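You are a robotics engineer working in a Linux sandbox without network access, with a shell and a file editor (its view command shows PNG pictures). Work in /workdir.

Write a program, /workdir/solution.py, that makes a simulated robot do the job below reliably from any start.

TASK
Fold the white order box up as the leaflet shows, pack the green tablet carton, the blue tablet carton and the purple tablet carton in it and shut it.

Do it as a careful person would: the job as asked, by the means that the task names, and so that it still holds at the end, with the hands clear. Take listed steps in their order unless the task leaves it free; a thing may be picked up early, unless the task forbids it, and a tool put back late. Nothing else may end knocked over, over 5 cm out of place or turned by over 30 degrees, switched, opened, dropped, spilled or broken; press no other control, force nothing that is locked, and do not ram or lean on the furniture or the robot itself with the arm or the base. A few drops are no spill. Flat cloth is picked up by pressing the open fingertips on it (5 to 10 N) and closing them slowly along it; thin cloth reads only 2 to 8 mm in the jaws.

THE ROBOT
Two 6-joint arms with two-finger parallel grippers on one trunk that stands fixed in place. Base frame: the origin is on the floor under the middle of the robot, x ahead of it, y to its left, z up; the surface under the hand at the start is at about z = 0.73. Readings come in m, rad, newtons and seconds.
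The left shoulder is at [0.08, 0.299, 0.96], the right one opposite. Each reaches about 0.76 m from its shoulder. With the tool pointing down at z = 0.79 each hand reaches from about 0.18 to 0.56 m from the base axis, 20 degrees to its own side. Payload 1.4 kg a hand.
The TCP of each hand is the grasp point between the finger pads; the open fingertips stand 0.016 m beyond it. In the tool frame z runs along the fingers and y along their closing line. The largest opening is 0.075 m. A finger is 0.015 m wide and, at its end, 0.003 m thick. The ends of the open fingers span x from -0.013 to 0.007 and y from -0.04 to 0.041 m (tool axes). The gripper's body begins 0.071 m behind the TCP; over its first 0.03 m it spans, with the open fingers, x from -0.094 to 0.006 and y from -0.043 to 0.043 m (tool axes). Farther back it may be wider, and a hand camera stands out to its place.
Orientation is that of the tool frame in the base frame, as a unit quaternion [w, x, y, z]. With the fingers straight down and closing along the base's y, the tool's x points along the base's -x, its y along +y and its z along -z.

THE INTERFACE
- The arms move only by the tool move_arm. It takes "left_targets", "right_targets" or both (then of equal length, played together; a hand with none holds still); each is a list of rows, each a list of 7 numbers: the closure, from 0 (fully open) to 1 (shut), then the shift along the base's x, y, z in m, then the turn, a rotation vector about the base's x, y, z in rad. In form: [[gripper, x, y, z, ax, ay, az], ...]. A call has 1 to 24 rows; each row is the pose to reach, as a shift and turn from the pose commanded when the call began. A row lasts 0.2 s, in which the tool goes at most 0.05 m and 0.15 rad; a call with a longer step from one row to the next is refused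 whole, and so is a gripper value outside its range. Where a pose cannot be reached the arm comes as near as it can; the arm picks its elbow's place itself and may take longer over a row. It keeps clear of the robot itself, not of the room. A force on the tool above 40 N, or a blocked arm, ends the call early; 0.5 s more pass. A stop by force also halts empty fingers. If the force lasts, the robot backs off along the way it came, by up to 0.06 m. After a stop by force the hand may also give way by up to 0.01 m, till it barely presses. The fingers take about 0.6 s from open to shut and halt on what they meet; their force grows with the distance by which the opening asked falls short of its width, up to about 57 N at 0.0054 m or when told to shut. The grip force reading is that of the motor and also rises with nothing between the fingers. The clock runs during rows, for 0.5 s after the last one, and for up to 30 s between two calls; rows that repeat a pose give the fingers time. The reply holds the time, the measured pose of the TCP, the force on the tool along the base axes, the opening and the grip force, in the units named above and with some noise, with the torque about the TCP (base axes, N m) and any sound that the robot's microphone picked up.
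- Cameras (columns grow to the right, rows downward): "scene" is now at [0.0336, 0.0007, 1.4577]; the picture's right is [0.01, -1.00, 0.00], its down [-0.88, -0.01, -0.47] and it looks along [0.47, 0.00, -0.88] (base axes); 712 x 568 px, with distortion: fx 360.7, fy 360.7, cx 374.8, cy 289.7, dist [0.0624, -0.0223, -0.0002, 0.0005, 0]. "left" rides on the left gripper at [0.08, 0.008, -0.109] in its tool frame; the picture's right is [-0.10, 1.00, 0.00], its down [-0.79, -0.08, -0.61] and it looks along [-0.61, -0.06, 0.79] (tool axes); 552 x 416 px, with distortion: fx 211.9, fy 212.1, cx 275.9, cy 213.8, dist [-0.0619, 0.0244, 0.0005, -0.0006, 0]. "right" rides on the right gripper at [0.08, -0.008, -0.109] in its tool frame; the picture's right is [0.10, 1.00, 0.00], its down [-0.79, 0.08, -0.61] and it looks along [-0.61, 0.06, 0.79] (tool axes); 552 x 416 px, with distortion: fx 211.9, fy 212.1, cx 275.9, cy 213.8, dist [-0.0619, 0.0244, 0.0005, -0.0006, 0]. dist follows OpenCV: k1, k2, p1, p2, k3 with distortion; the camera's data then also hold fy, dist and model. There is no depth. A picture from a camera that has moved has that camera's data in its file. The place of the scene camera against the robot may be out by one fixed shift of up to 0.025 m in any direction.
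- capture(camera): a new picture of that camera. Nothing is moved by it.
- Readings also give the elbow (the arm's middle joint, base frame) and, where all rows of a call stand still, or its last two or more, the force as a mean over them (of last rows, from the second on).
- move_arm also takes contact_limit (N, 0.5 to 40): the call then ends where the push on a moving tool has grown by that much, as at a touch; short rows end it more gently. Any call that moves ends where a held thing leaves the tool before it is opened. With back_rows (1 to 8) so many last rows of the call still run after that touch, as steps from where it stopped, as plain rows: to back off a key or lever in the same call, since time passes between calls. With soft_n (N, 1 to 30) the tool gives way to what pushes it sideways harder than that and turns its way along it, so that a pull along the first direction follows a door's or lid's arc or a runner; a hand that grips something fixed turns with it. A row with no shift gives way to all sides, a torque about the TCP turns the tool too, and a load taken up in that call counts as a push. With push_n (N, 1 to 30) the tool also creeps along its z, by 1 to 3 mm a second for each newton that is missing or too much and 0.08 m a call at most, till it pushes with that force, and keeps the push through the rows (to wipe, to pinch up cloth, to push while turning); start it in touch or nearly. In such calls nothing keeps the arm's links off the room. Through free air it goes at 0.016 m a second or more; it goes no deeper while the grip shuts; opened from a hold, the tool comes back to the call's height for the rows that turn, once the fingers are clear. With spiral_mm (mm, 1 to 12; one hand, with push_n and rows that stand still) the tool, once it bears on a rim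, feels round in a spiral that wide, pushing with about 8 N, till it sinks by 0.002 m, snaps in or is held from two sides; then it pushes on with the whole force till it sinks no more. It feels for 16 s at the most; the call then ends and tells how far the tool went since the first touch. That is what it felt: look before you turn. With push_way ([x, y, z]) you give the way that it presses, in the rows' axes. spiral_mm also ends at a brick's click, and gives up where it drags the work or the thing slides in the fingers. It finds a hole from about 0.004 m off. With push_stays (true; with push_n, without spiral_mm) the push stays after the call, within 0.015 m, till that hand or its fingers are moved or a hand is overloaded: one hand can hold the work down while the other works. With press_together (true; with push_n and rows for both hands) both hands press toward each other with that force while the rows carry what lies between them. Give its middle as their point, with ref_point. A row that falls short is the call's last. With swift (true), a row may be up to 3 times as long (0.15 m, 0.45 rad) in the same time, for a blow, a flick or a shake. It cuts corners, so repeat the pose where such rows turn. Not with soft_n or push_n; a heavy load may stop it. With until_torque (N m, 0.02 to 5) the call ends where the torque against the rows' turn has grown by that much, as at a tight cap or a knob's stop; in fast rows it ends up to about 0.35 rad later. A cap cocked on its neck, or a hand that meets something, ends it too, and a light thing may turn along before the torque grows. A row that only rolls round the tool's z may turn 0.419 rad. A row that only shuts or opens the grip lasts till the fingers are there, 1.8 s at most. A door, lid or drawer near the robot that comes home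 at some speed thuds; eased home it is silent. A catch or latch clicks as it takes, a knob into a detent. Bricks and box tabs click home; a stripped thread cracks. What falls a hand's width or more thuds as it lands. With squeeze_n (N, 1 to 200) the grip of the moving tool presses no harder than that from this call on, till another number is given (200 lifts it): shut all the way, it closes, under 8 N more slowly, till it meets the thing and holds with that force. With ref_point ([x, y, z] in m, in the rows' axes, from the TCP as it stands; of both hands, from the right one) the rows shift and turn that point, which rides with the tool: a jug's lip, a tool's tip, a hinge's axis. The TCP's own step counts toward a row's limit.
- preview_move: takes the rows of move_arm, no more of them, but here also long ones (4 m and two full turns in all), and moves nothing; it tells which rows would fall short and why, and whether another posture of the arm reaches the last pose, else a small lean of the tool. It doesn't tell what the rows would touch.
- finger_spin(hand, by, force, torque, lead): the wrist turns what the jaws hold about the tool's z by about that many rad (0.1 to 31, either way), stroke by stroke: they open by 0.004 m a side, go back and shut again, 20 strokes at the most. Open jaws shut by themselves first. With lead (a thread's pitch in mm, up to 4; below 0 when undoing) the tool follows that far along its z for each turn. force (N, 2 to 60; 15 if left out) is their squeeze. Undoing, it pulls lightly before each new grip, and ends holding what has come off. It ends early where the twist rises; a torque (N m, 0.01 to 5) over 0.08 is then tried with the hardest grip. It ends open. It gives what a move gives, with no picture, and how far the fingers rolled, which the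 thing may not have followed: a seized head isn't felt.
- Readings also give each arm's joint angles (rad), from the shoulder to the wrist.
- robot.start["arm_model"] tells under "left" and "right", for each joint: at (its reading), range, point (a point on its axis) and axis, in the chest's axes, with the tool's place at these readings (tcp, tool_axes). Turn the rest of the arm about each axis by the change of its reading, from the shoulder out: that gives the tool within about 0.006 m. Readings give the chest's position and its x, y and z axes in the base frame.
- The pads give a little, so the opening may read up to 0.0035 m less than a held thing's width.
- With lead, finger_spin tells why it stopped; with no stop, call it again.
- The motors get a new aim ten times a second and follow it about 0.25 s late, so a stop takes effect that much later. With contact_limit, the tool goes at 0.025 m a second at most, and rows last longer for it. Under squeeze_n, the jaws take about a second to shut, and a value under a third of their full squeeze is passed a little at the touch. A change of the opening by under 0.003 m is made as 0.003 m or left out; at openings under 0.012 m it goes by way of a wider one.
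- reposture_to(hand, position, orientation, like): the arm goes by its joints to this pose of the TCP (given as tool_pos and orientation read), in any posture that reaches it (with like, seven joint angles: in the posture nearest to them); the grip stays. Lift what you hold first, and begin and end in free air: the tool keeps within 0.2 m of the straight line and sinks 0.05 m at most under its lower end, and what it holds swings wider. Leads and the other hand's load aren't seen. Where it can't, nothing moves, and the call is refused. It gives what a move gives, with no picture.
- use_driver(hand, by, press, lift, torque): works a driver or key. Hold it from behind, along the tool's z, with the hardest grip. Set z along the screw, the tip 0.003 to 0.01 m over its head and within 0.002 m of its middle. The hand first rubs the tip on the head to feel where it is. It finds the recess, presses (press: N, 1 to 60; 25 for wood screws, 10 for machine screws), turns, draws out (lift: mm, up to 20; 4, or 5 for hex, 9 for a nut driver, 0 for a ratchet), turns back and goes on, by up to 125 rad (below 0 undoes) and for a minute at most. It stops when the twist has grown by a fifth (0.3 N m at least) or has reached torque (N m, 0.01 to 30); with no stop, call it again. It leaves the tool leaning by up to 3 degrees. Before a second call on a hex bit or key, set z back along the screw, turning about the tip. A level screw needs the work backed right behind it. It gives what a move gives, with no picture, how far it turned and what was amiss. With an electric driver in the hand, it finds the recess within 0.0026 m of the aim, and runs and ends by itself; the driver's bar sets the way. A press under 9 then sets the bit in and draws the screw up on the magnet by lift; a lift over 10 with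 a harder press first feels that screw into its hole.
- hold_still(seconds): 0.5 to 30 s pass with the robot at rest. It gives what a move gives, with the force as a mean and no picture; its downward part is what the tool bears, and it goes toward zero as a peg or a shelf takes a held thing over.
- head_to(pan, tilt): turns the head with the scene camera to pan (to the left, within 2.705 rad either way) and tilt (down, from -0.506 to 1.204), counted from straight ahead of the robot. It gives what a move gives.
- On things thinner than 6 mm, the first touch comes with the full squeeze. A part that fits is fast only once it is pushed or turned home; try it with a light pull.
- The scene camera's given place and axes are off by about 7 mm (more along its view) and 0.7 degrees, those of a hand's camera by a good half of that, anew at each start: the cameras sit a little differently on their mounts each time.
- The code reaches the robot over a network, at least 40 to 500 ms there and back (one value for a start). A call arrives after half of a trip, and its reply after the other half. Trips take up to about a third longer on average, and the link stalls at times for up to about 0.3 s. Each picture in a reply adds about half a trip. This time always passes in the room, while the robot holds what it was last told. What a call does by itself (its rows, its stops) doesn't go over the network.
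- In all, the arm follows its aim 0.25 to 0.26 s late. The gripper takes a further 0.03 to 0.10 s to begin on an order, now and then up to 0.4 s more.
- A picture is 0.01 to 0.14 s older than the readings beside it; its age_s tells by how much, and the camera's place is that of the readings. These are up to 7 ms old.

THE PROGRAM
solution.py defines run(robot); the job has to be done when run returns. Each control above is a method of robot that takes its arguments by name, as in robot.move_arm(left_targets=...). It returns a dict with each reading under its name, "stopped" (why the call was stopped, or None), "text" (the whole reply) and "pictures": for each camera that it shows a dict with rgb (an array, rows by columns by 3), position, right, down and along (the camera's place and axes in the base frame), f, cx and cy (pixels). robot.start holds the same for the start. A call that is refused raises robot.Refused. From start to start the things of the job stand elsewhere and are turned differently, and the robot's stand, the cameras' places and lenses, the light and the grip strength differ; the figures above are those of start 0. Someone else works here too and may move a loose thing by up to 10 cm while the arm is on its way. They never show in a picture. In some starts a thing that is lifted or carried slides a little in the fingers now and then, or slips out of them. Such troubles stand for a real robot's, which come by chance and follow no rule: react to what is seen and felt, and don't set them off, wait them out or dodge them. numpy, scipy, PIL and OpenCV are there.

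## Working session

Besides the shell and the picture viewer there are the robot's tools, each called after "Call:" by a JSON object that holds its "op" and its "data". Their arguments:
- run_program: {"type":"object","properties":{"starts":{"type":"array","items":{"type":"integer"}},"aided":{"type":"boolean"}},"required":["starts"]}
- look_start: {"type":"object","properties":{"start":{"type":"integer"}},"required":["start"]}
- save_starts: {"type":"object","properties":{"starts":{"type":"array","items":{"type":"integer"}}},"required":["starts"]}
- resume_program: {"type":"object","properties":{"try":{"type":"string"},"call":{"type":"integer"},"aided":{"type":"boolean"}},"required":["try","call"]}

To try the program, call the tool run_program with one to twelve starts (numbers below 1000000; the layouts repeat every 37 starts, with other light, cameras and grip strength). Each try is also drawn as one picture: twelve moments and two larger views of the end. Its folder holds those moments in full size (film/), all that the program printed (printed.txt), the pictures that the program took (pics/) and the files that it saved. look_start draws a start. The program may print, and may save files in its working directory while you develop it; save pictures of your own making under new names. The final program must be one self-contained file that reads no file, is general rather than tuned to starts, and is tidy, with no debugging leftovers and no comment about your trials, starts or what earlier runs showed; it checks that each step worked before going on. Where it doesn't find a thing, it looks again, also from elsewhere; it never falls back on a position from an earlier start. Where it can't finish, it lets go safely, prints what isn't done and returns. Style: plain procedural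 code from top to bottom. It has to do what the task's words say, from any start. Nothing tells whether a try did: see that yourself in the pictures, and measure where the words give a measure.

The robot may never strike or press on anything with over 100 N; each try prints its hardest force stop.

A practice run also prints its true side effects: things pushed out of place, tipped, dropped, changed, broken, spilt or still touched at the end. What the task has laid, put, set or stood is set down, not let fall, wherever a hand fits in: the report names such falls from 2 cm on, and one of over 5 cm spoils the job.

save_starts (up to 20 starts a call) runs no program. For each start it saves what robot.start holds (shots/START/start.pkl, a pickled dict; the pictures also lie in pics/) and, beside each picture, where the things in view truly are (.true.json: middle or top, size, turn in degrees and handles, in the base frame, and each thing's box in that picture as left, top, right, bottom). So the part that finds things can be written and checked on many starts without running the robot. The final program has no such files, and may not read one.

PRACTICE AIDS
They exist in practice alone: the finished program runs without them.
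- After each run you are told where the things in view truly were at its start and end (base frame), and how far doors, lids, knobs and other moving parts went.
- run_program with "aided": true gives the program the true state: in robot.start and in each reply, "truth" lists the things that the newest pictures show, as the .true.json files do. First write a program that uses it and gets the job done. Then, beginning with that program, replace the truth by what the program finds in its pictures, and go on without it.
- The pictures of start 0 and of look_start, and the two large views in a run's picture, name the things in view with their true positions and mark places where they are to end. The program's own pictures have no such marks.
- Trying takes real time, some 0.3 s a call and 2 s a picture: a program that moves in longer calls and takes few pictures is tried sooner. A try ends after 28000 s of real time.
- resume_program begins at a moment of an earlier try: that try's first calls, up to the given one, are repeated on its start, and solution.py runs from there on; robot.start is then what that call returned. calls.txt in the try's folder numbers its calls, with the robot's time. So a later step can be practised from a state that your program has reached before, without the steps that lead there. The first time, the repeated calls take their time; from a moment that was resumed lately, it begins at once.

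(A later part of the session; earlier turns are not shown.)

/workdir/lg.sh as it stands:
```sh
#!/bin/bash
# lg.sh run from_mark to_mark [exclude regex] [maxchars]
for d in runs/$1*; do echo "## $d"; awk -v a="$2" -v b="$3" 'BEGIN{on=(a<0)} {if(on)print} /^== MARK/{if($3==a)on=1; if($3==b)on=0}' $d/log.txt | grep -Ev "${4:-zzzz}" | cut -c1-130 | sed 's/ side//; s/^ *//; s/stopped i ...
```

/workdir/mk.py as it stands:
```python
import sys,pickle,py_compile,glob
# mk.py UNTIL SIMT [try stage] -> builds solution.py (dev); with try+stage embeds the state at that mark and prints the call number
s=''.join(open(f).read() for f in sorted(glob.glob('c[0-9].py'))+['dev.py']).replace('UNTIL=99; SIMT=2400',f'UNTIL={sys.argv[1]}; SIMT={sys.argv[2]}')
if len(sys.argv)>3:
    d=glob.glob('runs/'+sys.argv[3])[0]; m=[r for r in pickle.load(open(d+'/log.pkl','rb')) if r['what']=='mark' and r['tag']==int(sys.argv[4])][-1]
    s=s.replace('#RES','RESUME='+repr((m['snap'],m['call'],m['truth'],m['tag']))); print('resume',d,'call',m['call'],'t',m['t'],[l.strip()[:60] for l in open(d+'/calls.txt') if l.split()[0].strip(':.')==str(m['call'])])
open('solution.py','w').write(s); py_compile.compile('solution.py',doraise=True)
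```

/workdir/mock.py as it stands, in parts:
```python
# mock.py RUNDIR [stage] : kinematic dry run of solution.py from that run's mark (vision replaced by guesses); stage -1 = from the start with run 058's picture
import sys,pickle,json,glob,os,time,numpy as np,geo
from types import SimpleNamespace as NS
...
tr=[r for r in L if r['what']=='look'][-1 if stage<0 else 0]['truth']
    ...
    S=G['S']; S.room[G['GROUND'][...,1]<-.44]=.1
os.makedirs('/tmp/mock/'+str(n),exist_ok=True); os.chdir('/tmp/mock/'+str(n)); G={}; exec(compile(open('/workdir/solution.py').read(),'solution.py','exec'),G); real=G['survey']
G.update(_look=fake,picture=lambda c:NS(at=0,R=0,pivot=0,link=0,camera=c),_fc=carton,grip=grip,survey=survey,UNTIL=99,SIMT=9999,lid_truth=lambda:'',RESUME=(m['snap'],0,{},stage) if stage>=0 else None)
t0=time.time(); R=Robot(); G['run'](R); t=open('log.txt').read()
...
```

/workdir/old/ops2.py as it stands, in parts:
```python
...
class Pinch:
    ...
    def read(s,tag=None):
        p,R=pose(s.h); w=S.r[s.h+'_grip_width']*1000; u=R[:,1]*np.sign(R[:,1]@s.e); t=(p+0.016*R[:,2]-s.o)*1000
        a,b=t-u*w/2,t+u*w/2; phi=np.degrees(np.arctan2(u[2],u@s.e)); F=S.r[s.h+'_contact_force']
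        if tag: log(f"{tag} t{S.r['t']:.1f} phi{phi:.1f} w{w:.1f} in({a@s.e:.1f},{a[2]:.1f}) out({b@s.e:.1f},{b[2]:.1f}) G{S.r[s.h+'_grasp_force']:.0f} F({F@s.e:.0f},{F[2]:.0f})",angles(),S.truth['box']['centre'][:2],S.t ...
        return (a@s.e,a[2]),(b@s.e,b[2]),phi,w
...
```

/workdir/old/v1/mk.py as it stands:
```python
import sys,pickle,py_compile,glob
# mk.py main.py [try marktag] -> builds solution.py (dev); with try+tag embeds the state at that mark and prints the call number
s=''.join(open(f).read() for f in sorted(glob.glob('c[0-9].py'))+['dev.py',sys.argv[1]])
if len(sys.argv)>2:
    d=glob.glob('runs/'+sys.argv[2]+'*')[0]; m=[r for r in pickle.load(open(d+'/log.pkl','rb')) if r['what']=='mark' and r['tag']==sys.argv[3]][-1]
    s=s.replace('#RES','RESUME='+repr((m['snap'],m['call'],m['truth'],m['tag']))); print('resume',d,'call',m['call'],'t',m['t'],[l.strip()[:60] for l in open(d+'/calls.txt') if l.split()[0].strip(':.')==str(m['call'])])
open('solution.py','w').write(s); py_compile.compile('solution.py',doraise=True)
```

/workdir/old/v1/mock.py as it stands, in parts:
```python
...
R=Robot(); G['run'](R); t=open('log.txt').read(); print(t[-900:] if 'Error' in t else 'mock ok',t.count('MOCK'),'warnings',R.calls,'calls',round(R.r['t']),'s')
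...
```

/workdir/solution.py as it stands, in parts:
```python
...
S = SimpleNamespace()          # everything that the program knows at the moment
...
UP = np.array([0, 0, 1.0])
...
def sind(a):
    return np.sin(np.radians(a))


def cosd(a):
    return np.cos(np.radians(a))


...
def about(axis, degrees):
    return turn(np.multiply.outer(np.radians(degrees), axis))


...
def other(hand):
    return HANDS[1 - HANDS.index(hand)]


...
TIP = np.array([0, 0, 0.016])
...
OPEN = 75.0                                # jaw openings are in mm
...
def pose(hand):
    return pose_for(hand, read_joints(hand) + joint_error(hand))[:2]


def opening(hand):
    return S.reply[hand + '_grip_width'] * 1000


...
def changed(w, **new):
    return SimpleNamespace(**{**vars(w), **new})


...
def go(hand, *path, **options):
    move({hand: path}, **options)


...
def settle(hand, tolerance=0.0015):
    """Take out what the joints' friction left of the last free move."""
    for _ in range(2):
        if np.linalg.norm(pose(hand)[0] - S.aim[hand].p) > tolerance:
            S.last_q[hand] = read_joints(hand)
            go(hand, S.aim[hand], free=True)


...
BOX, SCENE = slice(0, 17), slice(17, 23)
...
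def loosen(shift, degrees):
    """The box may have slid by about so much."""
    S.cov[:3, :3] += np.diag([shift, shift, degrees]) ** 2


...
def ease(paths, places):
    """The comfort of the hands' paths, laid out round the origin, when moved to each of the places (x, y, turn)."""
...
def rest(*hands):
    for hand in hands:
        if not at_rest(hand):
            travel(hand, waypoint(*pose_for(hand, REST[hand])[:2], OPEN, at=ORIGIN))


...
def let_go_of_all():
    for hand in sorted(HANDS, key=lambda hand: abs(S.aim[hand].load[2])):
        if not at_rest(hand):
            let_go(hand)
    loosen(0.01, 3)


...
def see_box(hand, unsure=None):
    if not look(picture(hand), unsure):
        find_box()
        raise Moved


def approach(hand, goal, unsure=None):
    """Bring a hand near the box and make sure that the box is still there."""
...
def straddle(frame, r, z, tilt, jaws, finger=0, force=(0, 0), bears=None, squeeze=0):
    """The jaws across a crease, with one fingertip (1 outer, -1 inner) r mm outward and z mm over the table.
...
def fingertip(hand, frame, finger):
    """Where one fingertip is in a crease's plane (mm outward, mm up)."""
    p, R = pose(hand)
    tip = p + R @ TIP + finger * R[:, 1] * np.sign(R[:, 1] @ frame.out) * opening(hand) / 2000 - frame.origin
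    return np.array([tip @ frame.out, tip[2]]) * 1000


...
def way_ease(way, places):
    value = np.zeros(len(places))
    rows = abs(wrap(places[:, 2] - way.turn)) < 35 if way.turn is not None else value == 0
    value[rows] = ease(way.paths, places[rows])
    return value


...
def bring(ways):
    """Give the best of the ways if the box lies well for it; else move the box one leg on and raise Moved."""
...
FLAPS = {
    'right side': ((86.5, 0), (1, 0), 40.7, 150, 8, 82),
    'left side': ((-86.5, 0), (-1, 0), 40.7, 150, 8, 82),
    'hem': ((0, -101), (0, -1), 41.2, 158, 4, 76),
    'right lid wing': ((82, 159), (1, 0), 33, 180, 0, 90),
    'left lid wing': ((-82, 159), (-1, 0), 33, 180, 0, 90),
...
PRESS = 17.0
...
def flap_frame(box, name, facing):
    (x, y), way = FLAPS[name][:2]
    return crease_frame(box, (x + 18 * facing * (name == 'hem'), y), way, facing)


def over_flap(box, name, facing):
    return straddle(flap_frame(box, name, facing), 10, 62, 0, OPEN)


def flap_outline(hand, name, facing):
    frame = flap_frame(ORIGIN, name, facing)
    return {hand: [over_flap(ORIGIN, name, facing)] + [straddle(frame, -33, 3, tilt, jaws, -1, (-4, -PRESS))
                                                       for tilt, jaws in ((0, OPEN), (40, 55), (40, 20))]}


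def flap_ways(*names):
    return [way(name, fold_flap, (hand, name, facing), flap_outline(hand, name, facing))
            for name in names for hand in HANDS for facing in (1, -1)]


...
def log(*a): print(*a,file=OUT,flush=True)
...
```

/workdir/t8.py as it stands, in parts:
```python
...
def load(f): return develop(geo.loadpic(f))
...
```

```bash
cd /workdir; ./lg.sh 060 -1 99 'tight|look' 3000
```

```text
## runs/060_start0
plan front 21 [0.38 0.03 164.09] legs 1|leg right right 1 [0.38 0.03 164.09]|grip 2.2|way (right, 1) 0.24|grip 2.2|0 [-1 -1 1] 2 15/69/-2 S82/78 E89/88|1 [-1 -1 0] 2 40/57/-3 S82/78 E89/88|2 [-2 -4 -2] 2 65/45/-5 S82/78 E89/88|0 [-1 -1 0] 45 30/64/-1 S82/78 E89/88|1 [1 -1 -2] 45 33/85/1 S82/78 E89/88|2 [-2 -2 -0] 45 41/97/2 S82/78 E89/88|3 [-2 3 -0] 45 55/88/2 S82/78 E89/88|4 [-1 3 -0] 45 75/78/1 S82/78 E89/93|5 [1 -1 -1] 45 84/76/1 S82/80 E97/103|6 [1 0 -1] 42 91/82/5 S87/87 E107/115|7 [1 0 -2] 42 90/92/5 S91/92 E104/114|8 [1 -2 2] 42 88/93/5 S90/91 E102/111|9 [1 -1 2] 43 83/93/4 S89/88 E96/104|10 [0 0 3] 42 84/97/4 S91/92 E97/106|!! 402 follow 3 (left hand): LEFT|11 [0 0 -1] 36 86/94/20 S92/92 E94/94|!! 405 follow 3 (left hand): LEFT|12 [-1 -4 2] 30 88/92/48 S89/92 E90/91|13 [1 -4 1] 34 88/93/48 S89/92 E90/91|14 [3 -3 2] 38 87/95/37 S90/90 E89/89|!! 412 tuck_front [heard: click, click]|squeezed 8.4 clicks 2 89/82/96 S88/88 E90/90|== MARK 5 call 416 t 745 [0.37 0.04 164.27] Rs88 Ls88 Rfe90 Lfe90 Rbe89 Lbe76 fw89 wt82 iw96|END 744.8 Rs88 Ls88 Rfe90 Lfe90 Rbe89 Lbe76 fw89 wt82 iw96|
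```

```bash
cd /workdir; for s in 0 1 4 10; do grep -E "way|stroke" runs/059_start$s/log.txt | sed "s/ *way ('\(.\)[a-z]*', '\([a-z ]*\)', \(-*1\)).*/\n\1 \2 \3:/; s/ *way.*//; s/ *stroke \([-0-9]*\) \([-0-9]*\) \([-0-9]*\) [A-Za-z]*=\([-0-9]*\) lead [0-9]* \([-0-9]*\)/(\1 \2 h\3 >\4 \5)/" | sed 's/^$/ /' | tr -d '\n' | sed 's/\([lr] [a-z ]* -*1:\)/\n\1/g' | grep '('; done; python3 - <<'E'
import pickle
L=pickle.load(open('/workdir/runs/059_start10/log.pkl','rb'))
for r in L:
    if r['what']=='move_arm' and 513<=r['call']<=520: print(r['call'],len(r['args']['left_targets']),r['left_contact_force'],r['left_grasp_force'],r['left_grip_width'],r['left_tool_pos'],r['left_joint angles'],r['tr']['right lid wing'])
E
```

```text
r left side -1:(0 -27 h5 >1 -6)(8 -28 h5 >5 -8)(10 -28 h5 >58 -7)(28 -33 h4 >77 3) 
r right side 1:(0 -26 h4 >1 -8)(9 -29 h4 >25 -8)(23 -31 h3 >90 -1)     
r hem -1:(0 -30 h2 >0 -8)(2 -30 h2 >1 -8)(2 -28 h2 >3 -8)(3 -28 h2 >9 -8)(9 -27 h2 >59 -7) 
r hem -1:(17 -31 h1 >81 -2)(30 -36 h2 >83 -1)      
r lid flap -1:(0 -36 h4 >16 -8)(23 -38 h3 >72 2) 
r left lid wing -1:(0 -39 h3 >1 -6)(1 -39 h3 >26 -9)(26 -38 h2 >83 1) 
r right lid wing -1:(0 -37 h3 >1 -6) 
r right lid wing 1:(0 -33 h4 >0 -8)(0 -34 h4 >30 -5)(31 -40 h2 >104 3)                 
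r right side -1:(0 -28 h2 >25 -9)(24 -33 h1 >89 -1) 
r left side 1:(0 -29 h1 >2 -7)(7 -29 h2 >4 -9)(6 -30 h2 >4 -8)(8 -29 h1 >5 -7)(8 -30 h3 >7 -8) 
r left side 1:(13 -30 h1 >68 -2)(34 -34 h1 >82 -2)   
r left side 1:(0 -26 h1 >0 -7)(4 -28 h1 >0 -8)(1 -27 h1 >1 -5)(1 -27 h0 >2 -7)(3 -28 h0 >2 -5) 
r right side -1:(0 -26 h0 >64 -4)(32 -33 h0 >86 -2) 
r left side 1:(2 -29 h1 >6 -8)(10 -29 h1 >55 -7)(26 -34 h1 >81 0)     
l hem -1:(0 -29 h-1 >4 -8)(3 -28 h-1 >57 -8)(15 -30 h-1 >11 -4)(11 -28 h-1 >61 -8) 
l hem -1:(31 -35 h0 >85 -2) 
r left lid wing -1:(0 -37 h1 >0 -5)(0 -38 h1 >1 -5)(0 -36 h2 >27 -9)(27 -41 h2 >87 3) 
r lid flap -1:(0 -37 h2 >37 -8)(43 -42 h1 >116 -1) 
r right lid wing 1:(0 -35 h2 >101 -7)(50 -42 h1 >120 2)       
r left side -1:(0 -27 h2 >12 -8)(36 -34 h1 >97 -3) 
r right side 1:(0 -31 h0 >2 -8)(10 -29 h0 >4 -8)(12 -29 h1 >6 -2)(12 -29 h0 >20 -4) 
r right side 1:(25 -30 h0 >80 2)(33 -36 h0 >87 -1)     
r hem -1:(0 -27 h1 >1 -8)(2 -27 h1 >2 -8)(2 -27 h0 >11 -9)(10 -28 h1 >61 -7)(17 -26 h0 >78 0) 
r hem -1:(29 -31 h1 >89 -2) 
l right lid wing -1:(0 -37 h-1 >0 -6)(1 -38 h-1 >1 -7)(4 -38 h0 >1 -8)(4 -38 h0 >1 -6) 
l right lid wing 1:(0 -39 h1 >1 -8)(0 -39 h2 >1 -5)(0 -35 h1 >2 -8)(0 -36 h1 >1 -7) 
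r left lid wing 1:(0 -37 h3 >6 -7)(8 -35 h1 >78 -6)(40 -40 h1 >124 -2) 
r lid flap 1:(0 -35 h1 >0 -8)(0 -37 h2 >0 -6)(0 -36 h1 >0 -6)(0 -36 h2 >1 -7) 
513 3 [-0.9, -1.0, 0.8] 0.2 0.0751 [0.4717, 0.086, 0.7563] [0.38, 0.942, 0.0, 1.361, 0.855, 1.555, 1.796] 1
514 1 [-2.8, 0.3, 0.1] 0.0 0.0751 [0.4735, 0.0856, 0.761] [0.377, 0.942, 0.0, 1.342, 0.876, 1.545, 1.801] 1
515 1 [0.4, 0.7, 1.3] 0.1 0.0751 [0.475, 0.0847, 0.7597] [0.377, 0.944, 0.0, 1.344, 0.866, 1.543, 1.805] 1
516 5 [-0.3, -0.4, 20.0] 0.1 0.0751 [0.4715, 0.0868, 0.7459] [0.377, 0.967, 0.0, 1.361, 0.838, 1.548, 1.808] 1
517 12 [-5.2, 4.7, 31.6] 0.2 0.0428 [0.4214, 0.0955, 0.7517] [0.487, 0.592, 0.0, 2.384, -0.435, 1.754, 1.847] 1
518 11 [-0.2, 0.9, 17.9] 0.1 0.0745 [0.456, 0.0924, 0.7557] [0.41, 0.733, 0.0, 1.792, 0.421, 1.63, 1.834] 1
519 5 [-0.1, -0.2, -0.5] 0.1 0.0748 [0.4602, 0.0885, 0.7847] [0.405, 0.681, 0.0, 1.747, 0.513, 1.602, 1.834] 1
520 2 [-2.3, 1.7, 0.8] 0.0 0.0748 [0.4933, 0.0818, 0.8156] [0.375, 0.836, 0.0, 1.311, 0.916, 1.559, 1.806] 1
```

```bash
cd /workdir; cat > x1.py <<'E'


import random
def test_pinch(hand,name,facing,P):
    width=FLAPS[name][2]; frame=flap_frame(S.mean[BOX],name,facing)
    def st(r,*a,**k):
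        w=straddle(frame,r,*a,**k); T=about(np.cross(UP,frame.along),P['lean']); tip=w.p+w.R@TIP
        lever=w.R@TIP; f=w.load[:3]; arm=np.cross(T@lever-lever,f)
        return changed(w,p=tip-T@lever,R=T@w.R,load=np.r_[f,w.load[3:]+arm])
    inner=-min(69-width,width+9,P['inner']); level=-2.5
    go(hand,st(inner,11,level,width-inner+6,-1),free=True,squeeze_n=200); settle(hand)
    J=min(width-inner+6,OPEN)
    go(hand,st(inner,3,level,J,-1),st(inner,3,level,J,-1,(0,-PRESS),0.1),step=0.005)
    inner,height=fingertip(hand,frame,-1); force=(P['ff'],-PRESS)
    level=np.degrees(np.arcsin(pose(hand)[1][:,2]@frame.out))-0.3
    m=P['mode']; sq=99 if m[0]=='B' else 7 if m=='A' else 4
    path=[st(inner,height,level,width-inner,-1,force,P['bears'],sq)]*(2 if m[0]=='B' else 4)
    n=2 if m=='A' else 4; extra=0.6 if m=='A' else 2.4 if m=='C' else 0
    for i in range(1,n+1):
        reach=-inner-extra*(i-(m=='A')); th=21*i/n
        tilt=np.degrees(np.arctan2(width*sind(th)-3,reach+width*cosd(th)))+(level+2.5)*(1-i/n)
        path.append(st(-reach,height,tilt,np.hypot(width*sind(th)-3,reach+width*cosd(th)),-1,force,-1,sq))
    go(hand,*path,swing=.14,squeeze_n=int(m[1:]) if m[0]=='B' else 22)
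    res=dict(P,name=name,hand=hand,facing=facing,peak=tr(name),inn=round(inner),h=round(height,1),level=round(level,1),slid=round(width-inner-opening(hand),1),G=S.reply[hand+'_grasp_force'],F=S.reply[hand+'_contact_force'][2])
    go(hand,*[st(inner,height,tilt,w,-1,(0,-PRESS)) for w in np.linspace(opening(hand),J,3)[1:]],st(inner,height,3,J,-1),st(inner,25,3,J,-1),squeeze_n=200)
    res['rest']=tr(name); return res
def experiment():
    for _ in range(3):
        try: bring(flap_ways('right side','left side')); break
        except Moved: pass
    for k in range(99):
        ways=[w for w in flap_ways(*FLAPS) if way_ease(w,S.mean[None,:3])[0]>.15 and tr(w.job)<6]
        if not ways:
            try: bring([w for w in flap_ways(*FLAPS) if tr(w.job)<6])
            except Moved: pass
            continue
        hand,name,facing=random.choice(ways).arguments
        try:
            rest(other(hand)); approach(hand,over_flap(S.mean[BOX],name,facing))
            for _ in range(6):
                P=dict(inner=random.choice((18,99)),mode=random.choice(('A','B12','B16','B22','C')),lean=random.choice((-6,0,5)),ff=random.choice((0,-4,-7)),bears=random.choice((-.5,.1)))
                b=TRUTH['box']['centre'][:2].copy(); r=test_pinch(hand,name,facing,P)
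                go(hand,over_flap(S.mean[BOX],name,facing),free=True); loosen(.006,2); see_box(hand)
                r['moved']=round(np.linalg.norm(TRUTH['box']['centre'][:2]-b)*1000); LOG.append(dict(what='x',r=r))
                if tr(name)>=6 or ease(flap_outline(hand,name,facing),S.mean[:3])<.12: break
        except Moved: pass
        except Halted: let_go_of_all()
_st=stages
def stages(): return _st()[:2]+[experiment]
E
python3 - <<'E'
s=open('/workdir/mk.py').read()
s=s.replace("+['dev.py'])","+['dev.py']+os.environ.get('X','').split())").replace("import sys,","import os,sys,")
open('/workdir/mk.py','w').write(s)
E
X=x1.py python3 mk.py 2 900; sed -i 's/UNTIL=99,SIMT=9999/UNTIL=99,SIMT=3000/' mock.py; cat > /tmp/m.py <<'E'
import re
s=open('/workdir/solution.py').read().replace("b=TRUTH['box']['centre'][:2].copy();","").replace("r['moved']=round(np.linalg.norm(TRUTH['box']['centre'][:2]-b)*1000);","")
open('/workdir/solution.py','w').write(s)
E
python3 /tmp/m.py; python3 mock.py 059_start4 1; X=x1.py python3 mk.py 2 900
```

```text
Traceback (most recent call last):
  File "/workdir/mock.py", line 42, in <module>
    os.makedirs('/tmp/mock/'+str(n),exist_ok=True); os.chdir('/tmp/mock/'+str(n)); G={}; exec(compile(open('/workdir/solution.py').read(),'solution.py','exec'),G); real=G['survey']
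                                                                                              ~~~~~~~^^^^^^^^^^^^^^^^^^^^^^^^^^^^^^^^^^^^^^^^^^^^^^^^^^^^^^^^^^
  File "solution.py", line 1929
    r=test_pinch(hand,name,facing,P)
IndentationError: unexpected indent
```

```bash
cd /workdir && ls && wc -l c?.py dev.py mk.py x1.py
```

```text
__pycache__
an.py
c1.py
c2.py
c3.py
c4.py
c5.py
c6.py
dev.py
fe.py
geo.py
l2.sh
lg.sh
lib2.py
m1.py
m2.py
m3.py
m4.py
m5.py
mk.py
mock.py
mp.py
old
ops3.py
pics
runs
shots
solution.py
start0
t1.py
t10.py
t11.py
t2.py
t3.py
t4.py
t5.py
t6.py
t7.py
t8.py
t9.py
tk.py
top.py
vis.py
vt.py
x1.py
  266 c1.py
  386 c2.py
  149 c3.py
  384 c4.py
  403 c5.py
  240 c6.py
   59 dev.py
    7 mk.py
   49 x1.py
 1943 total
```

```bash
cd /workdir && cat c1.py
```

```text
"""Fold the white order box, pack the three tablet cartons in it and shut it."""
import re
from types import SimpleNamespace

import cv2
import numpy as np
from scipy import ndimage, sparse
from scipy.sparse.csgraph import dijkstra
from scipy.spatial.transform import Rotation

S = SimpleNamespace()          # everything that the program knows at the moment
HANDS = ('left', 'right')
TABLE = 0.73
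UP = np.array([0, 0, 1.0])


class Stuck(Exception):
    """The job can't go on; the text says what isn't done."""


class Halted(Exception):
    """A move ended before its last waypoint."""


class Moved(Exception):
    """A thing isn't where it was, so the plan has to be made anew."""


def sind(a):
    return np.sin(np.radians(a))


def cosd(a):
    return np.cos(np.radians(a))


def dot(a, b):
    return (a * b).sum(-1)


def turn(vector):
    return Rotation.from_rotvec(vector).as_matrix()


def turn_vector(R):
    return Rotation.from_matrix(R).as_rotvec()


def about(axis, degrees):
    return turn(np.multiply.outer(np.radians(degrees), axis))


def wrap(degrees):
    return (degrees + 180) % 360 - 180


def other(hand):
    return HANDS[1 - HANDS.index(hand)]


# ---------------------------------------------------------------- the arms

SHOULDER = {'left': np.array([0.06, 0.3, 0.96]), 'right': np.array([0.06, -0.3, 0.96])}
UPPER_ARM, FOREARM, ELBOW_BEND, HAND_LINK = 0.264, np.hypot(0.06, 0.245), np.arctan2(0.06, 0.245), 0.074
WRIST = np.array([0.044, 0, 0.1662])       # from the wrist to the TCP, tool axes
TIP = np.array([0, 0, 0.016])
DOWN = np.diag([-1.0, 1, -1])
JOINT_LOW = np.array([-2.5, -1.536, 0.3, -1.536, -1.536, -2.06])
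JOINT_HIGH = np.array([2.5, 2.06, 3.05, 1.536, 1.536, 2.06])
JOINT_STIFFNESS = np.array([80, 80, 80, 10, 10, 10.0])
OPEN = 75.0                                # jaw openings are in mm


def joints_for(hand, p, R):
    """The six joint angles that put the TCP at p, R (any number of poses at once)."""
    z = R[..., 2]
    wrist = p - R @ WRIST - SHOULDER[hand]
    swing = np.arctan2(wrist[..., 1], wrist[..., 0])
    out = np.stack([np.cos(swing), np.sin(swing), 0 * swing], -1)
    pitch = np.arctan2(dot(z, out), z[..., 2]) % (2 * np.pi)
    axis = np.cos(pitch)[..., None] * out - np.sin(pitch)[..., None] * UP
    far = dot(wrist, out) - 0.02 - HAND_LINK * np.sin(pitch)
    high = wrist[..., 2] - HAND_LINK * np.cos(pitch)
    bend = np.arccos(np.clip((far ** 2 + high ** 2 - UPPER_ARM ** 2 - FOREARM ** 2) / (2 * UPPER_ARM * FOREARM), -1, 1))
    lift = np.arctan2(far, high) - np.arctan2(FOREARM * np.sin(bend), UPPER_ARM + FOREARM * np.cos(bend))
    elbow = bend + ELBOW_BEND
    sideways = -np.arcsin(np.clip(dot(z, np.cross(UP, out)), -1, 1))
    roll = np.arctan2(dot(R[..., 0], np.cross(z, axis)), dot(R[..., 0], axis))
    return np.stack([swing, lift, elbow, pitch - lift - elbow, sideways, roll], -1)


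def pose_for(hand, q):
    """The TCP's position, axes and Jacobian at the joint angles q."""
    q = np.moveaxis(q, -1, 0)[..., None]
    out = np.concatenate([np.cos(q[0]), np.sin(q[0]), 0 * q[0]], -1)
    side = np.cross(UP, out)
    pitch = q[1] + q[2] + q[3]
    upper, fore, link, axis = (np.sin(a) * out + np.cos(a) * UP
                               for a in (q[1], q[1] + q[2] - ELBOW_BEND, pitch, pitch + np.pi / 2))
    z = np.cos(q[4]) * link - np.sin(q[4]) * side
    x = np.cos(q[5]) * axis + np.sin(q[5]) * np.cross(z, axis)
    R = np.stack([x, np.cross(z, x), z], -1)
    points = SHOULDER[hand] + np.cumsum([0 * out, 0.02 * out, UPPER_ARM * upper, FOREARM * fore, HAND_LINK * link, 0 * out], 0)
    p = points[5] + R @ WRIST
    axes = np.array([UP + 0 * out, side, side, side, axis, z])
    return p, R, np.moveaxis(np.concatenate([np.cross(axes, p - points), axes], -1), 0, -1)


def give(hand, q, load):
    """How far the soft joints yield when the tool pushes with the load (force and torque)."""
    return (load[..., None] * pose_for(hand, q)[2]).sum(-2) / JOINT_STIFFNESS


def joint_margin(q):
    return np.minimum((q - JOINT_LOW) * [1, 1, 0.25, 1, 1, 1], JOINT_HIGH - q).min(-1)


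def spheres(hand, p, R, jaws=OPEN):
    """Centres and radii of spheres that cover the fingers (the first six), the hand and the forearm."""
    y = jaws / 2000
    own = [(x, s * (y + dy), z, r) for x, dy, z, r in
           ((-0.001, 0.002, 0.009, 0.008), (-0.012, 0.005, -0.015, 0.016), (-0.028, 0.004, -0.05, 0.028)) for s in (1, -1)]
    own += [(x, s * 0.02, -0.09, 0.032) for x in (-0.068, -0.02) for s in (1, -1)]
    own = np.array(own + [(-0.044, 0, -0.125, 0.036), (-0.044, 0, -0.166, 0.04), (0.085, 0, -0.118, 0.032), (0.035, 0, -0.115, 0.022)])
    centres = p[..., None, :] + np.einsum('...ij,kj->...ki', R, own[:, :3])
    q = joints_for(hand, p, R)
    out = np.stack([np.cos(q[..., 0]), np.sin(q[..., 0]), 0 * q[..., 0]], -1)
    pitch = q[..., 1:4].sum(-1)
    link, axis, fore = (np.sin(a)[..., None] * out + np.cos(a)[..., None] * UP
                        for a in (pitch, pitch + np.pi / 2, q[..., 1] + q[..., 2] - ELBOW_BEND))
    wrist = centres[..., 11, :]
    arm = [wrist - 0.04 * axis] + [wrist - HAND_LINK * link - back * fore for back in (0, 0.06, 0.12, 0.18)]
    return np.concatenate([centres, np.stack(arm, -2)], -2), np.r_[own[:, 3], 0.038, 0.042, 0.04, 0.04, 0.04]


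def gap(first, second):
    (a, ra), (b, rb) = first, second
    return (np.linalg.norm(a[..., :, None, :] - b[..., None, :, :], axis=-1) - ra[:, None] - rb).min((-1, -2))


def read_pose(hand):
    R = Rotation.from_quat(np.roll(S.reply[hand + '_orientation'], -1)).as_matrix()
    return np.array(S.reply[hand + '_tool_pos']), R


def read_joints(hand):
    return joints_for(hand, *read_pose(hand))


def joint_error(hand):
    """How far the joints truly are from their readings, as far as the pictures have told."""
    return S.mean[ARM[hand]].reshape(2, 6).sum(0)


def pose(hand):
    return pose_for(hand, read_joints(hand) + joint_error(hand))[:2]


def opening(hand):
    return S.reply[hand + '_grip_width'] * 1000


def waypoint(point, R, jaws, force=(0, 0, 0), at=TIP):
    """The tool's point `at` is to be at `point` and to push with `force` there."""
    lever = R @ at
    return SimpleNamespace(p=point - lever, R=R, jaws=jaws, load=np.r_[force, np.cross(lever, force)])


def changed(w, **new):
    return SimpleNamespace(**{**vars(w), **new})


def forget_aim(hand):
    S.sent[hand] = read_pose(hand)
    S.last_q[hand] = read_joints(hand)
    p, R = pose(hand)
    S.aim[hand] = changed(S.aim[hand], p=p, R=R, load=np.zeros(6))


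def steps_between(a, b, count):
    swing = turn_vector(b.R @ a.R.T)
    return [changed(b, p=a.p + (b.p - a.p) * k, R=turn(swing * k) @ a.R, load=a.load + (b.load - a.load) * k)
            for k in np.arange(1, count + 1) / count]


def step_count(a, b, step, swing, push=np.inf):
    load = np.linalg.norm((b.load - a.load) * [1, 1, 0.6, 10, 10, 10])
    return 1 + int(max(np.linalg.norm(b.p - a.p) / step, np.linalg.norm(turn_vector(b.R @ a.R.T)) / swing, load / push))


def command_for(hand, w):
    """The pose to ask for so that the soft joints bring the tool to w and push as w says."""
    q = joints_for(hand, w.p, w.R) - joint_error(hand)
    S.heading[hand] = np.clip(S.heading[hand] + (q - S.last_q[hand]) / 0.001, -1, 1)
    S.last_q[hand] = q
    sag, friction = S.lag[hand].T
    q = q + sag + friction * S.heading[hand] + give(hand, q, w.load)
    p, R = pose_for(hand, np.clip(q, JOINT_LOW + 0.005, JOINT_HIGH - 0.005))[:2]
    return changed(w, p=p, R=R, aim=w)


def learn_lag(hand, before):
    """After a free move: update each joint's sag and friction from how far it stayed behind."""
    q, asked = read_joints(hand), joints_for(hand, *S.sent[hand])
    for j, heading in enumerate(S.heading[hand]):
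        P = S.lag_cov[hand][j] = S.lag_cov[hand][j] + np.diag([0.0015, 0.001]) ** 2
        if abs(heading) > 0.99 and ((q[j] - before[j]) * heading > 0.002 or (S.last_q[hand][j] - q[j]) * heading > 0):
            H = np.array([1, heading])
            gain = P @ H / (H @ P @ H + 0.002 ** 2)
            S.lag[hand][j] = np.clip(S.lag[hand][j] + gain * (asked[j] - q[j] - H @ S.lag[hand][j]), [-0.025, 0], [0.025, 0.035])
            S.lag_cov[hand][j] = P - np.outer(gain, H @ P)


def rows_for(hand, path, step, swing):
    """The poses to ask for on the way through the waypoints; each knows the waypoints that are still to come."""
    aim, rows = S.aim[hand], [changed(S.aim[hand], p=S.sent[hand][0], R=S.sent[hand][1])]
    for i, target in enumerate(path):
        for w in steps_between(aim, target, step_count(aim, target, step, swing, 4)):
            asked = changed(command_for(hand, w), to_come=path[i:])
            rows += steps_between(rows[-1], asked, step_count(rows[-1], asked, 0.048, 0.145))
        aim = target
    return rows[1:]


def go(hand, *path, step=0.025, swing=0.1, free=False, **options):
    """Lead a hand through the waypoints; `free` says that it touches nothing and may fall short on the way."""
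    before, rows, breaks = read_joints(hand), rows_for(hand, path, step, swing), 0
    while rows:
        call, rows, (p, R) = rows[:24], rows[24:], S.sent[hand]
        targets = [np.r_[np.clip(1 - w.jaws / OPEN, 0, 1), w.p - p, turn_vector(w.R @ R.T)].tolist() for w in call]
        S.reply = S.robot.move_arm(**{hand + '_targets': targets}, **options)
        S.clicks += S.reply['text'].count('click')
        S.sent[hand], S.aim[hand] = (call[-1].p, call[-1].R), call[-1].aim
        stop = S.reply['stopped']
        if stop or 'out of reach' in S.reply['text']:
            holding, breaks = S.aim[other(hand)], breaks + 1
            for each in HANDS if stop else [hand]:
                forget_aim(each)
            if stop and 'left the tool' in stop and call[-1].jaws > 0 and breaks < 4:
                # Card that only lay between the open jaws has slid on: both hands take up their work again.
                rows = call[int(re.search(r'\d+', stop)[0]) - 1:]
                if holding.load.any():
                    go(other(hand), holding)
            elif stop or not free or breaks > 3:
                raise Halted(stop or 'out of reach')
            rows = rows and rows_for(hand, rows[0].to_come, step, swing)
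    if free and not breaks and read_joints(hand)[2] > 0.8:
        learn_lag(hand, before)


def wait(seconds=0.5):
    S.reply = S.robot.hold_still(seconds=seconds)


def settle(hand, tolerance=0.0015):
    """Take out what the joints' friction left of the last free move."""
    for _ in range(2):
        if np.linalg.norm(pose(hand)[0] - S.aim[hand].p) > tolerance:
            S.last_q[hand] = read_joints(hand)
            go(hand, S.aim[hand], free=True)


def raised(w, height, **new):
    return changed(w, p=w.p + height * UP, load=np.zeros(6), **new)
```

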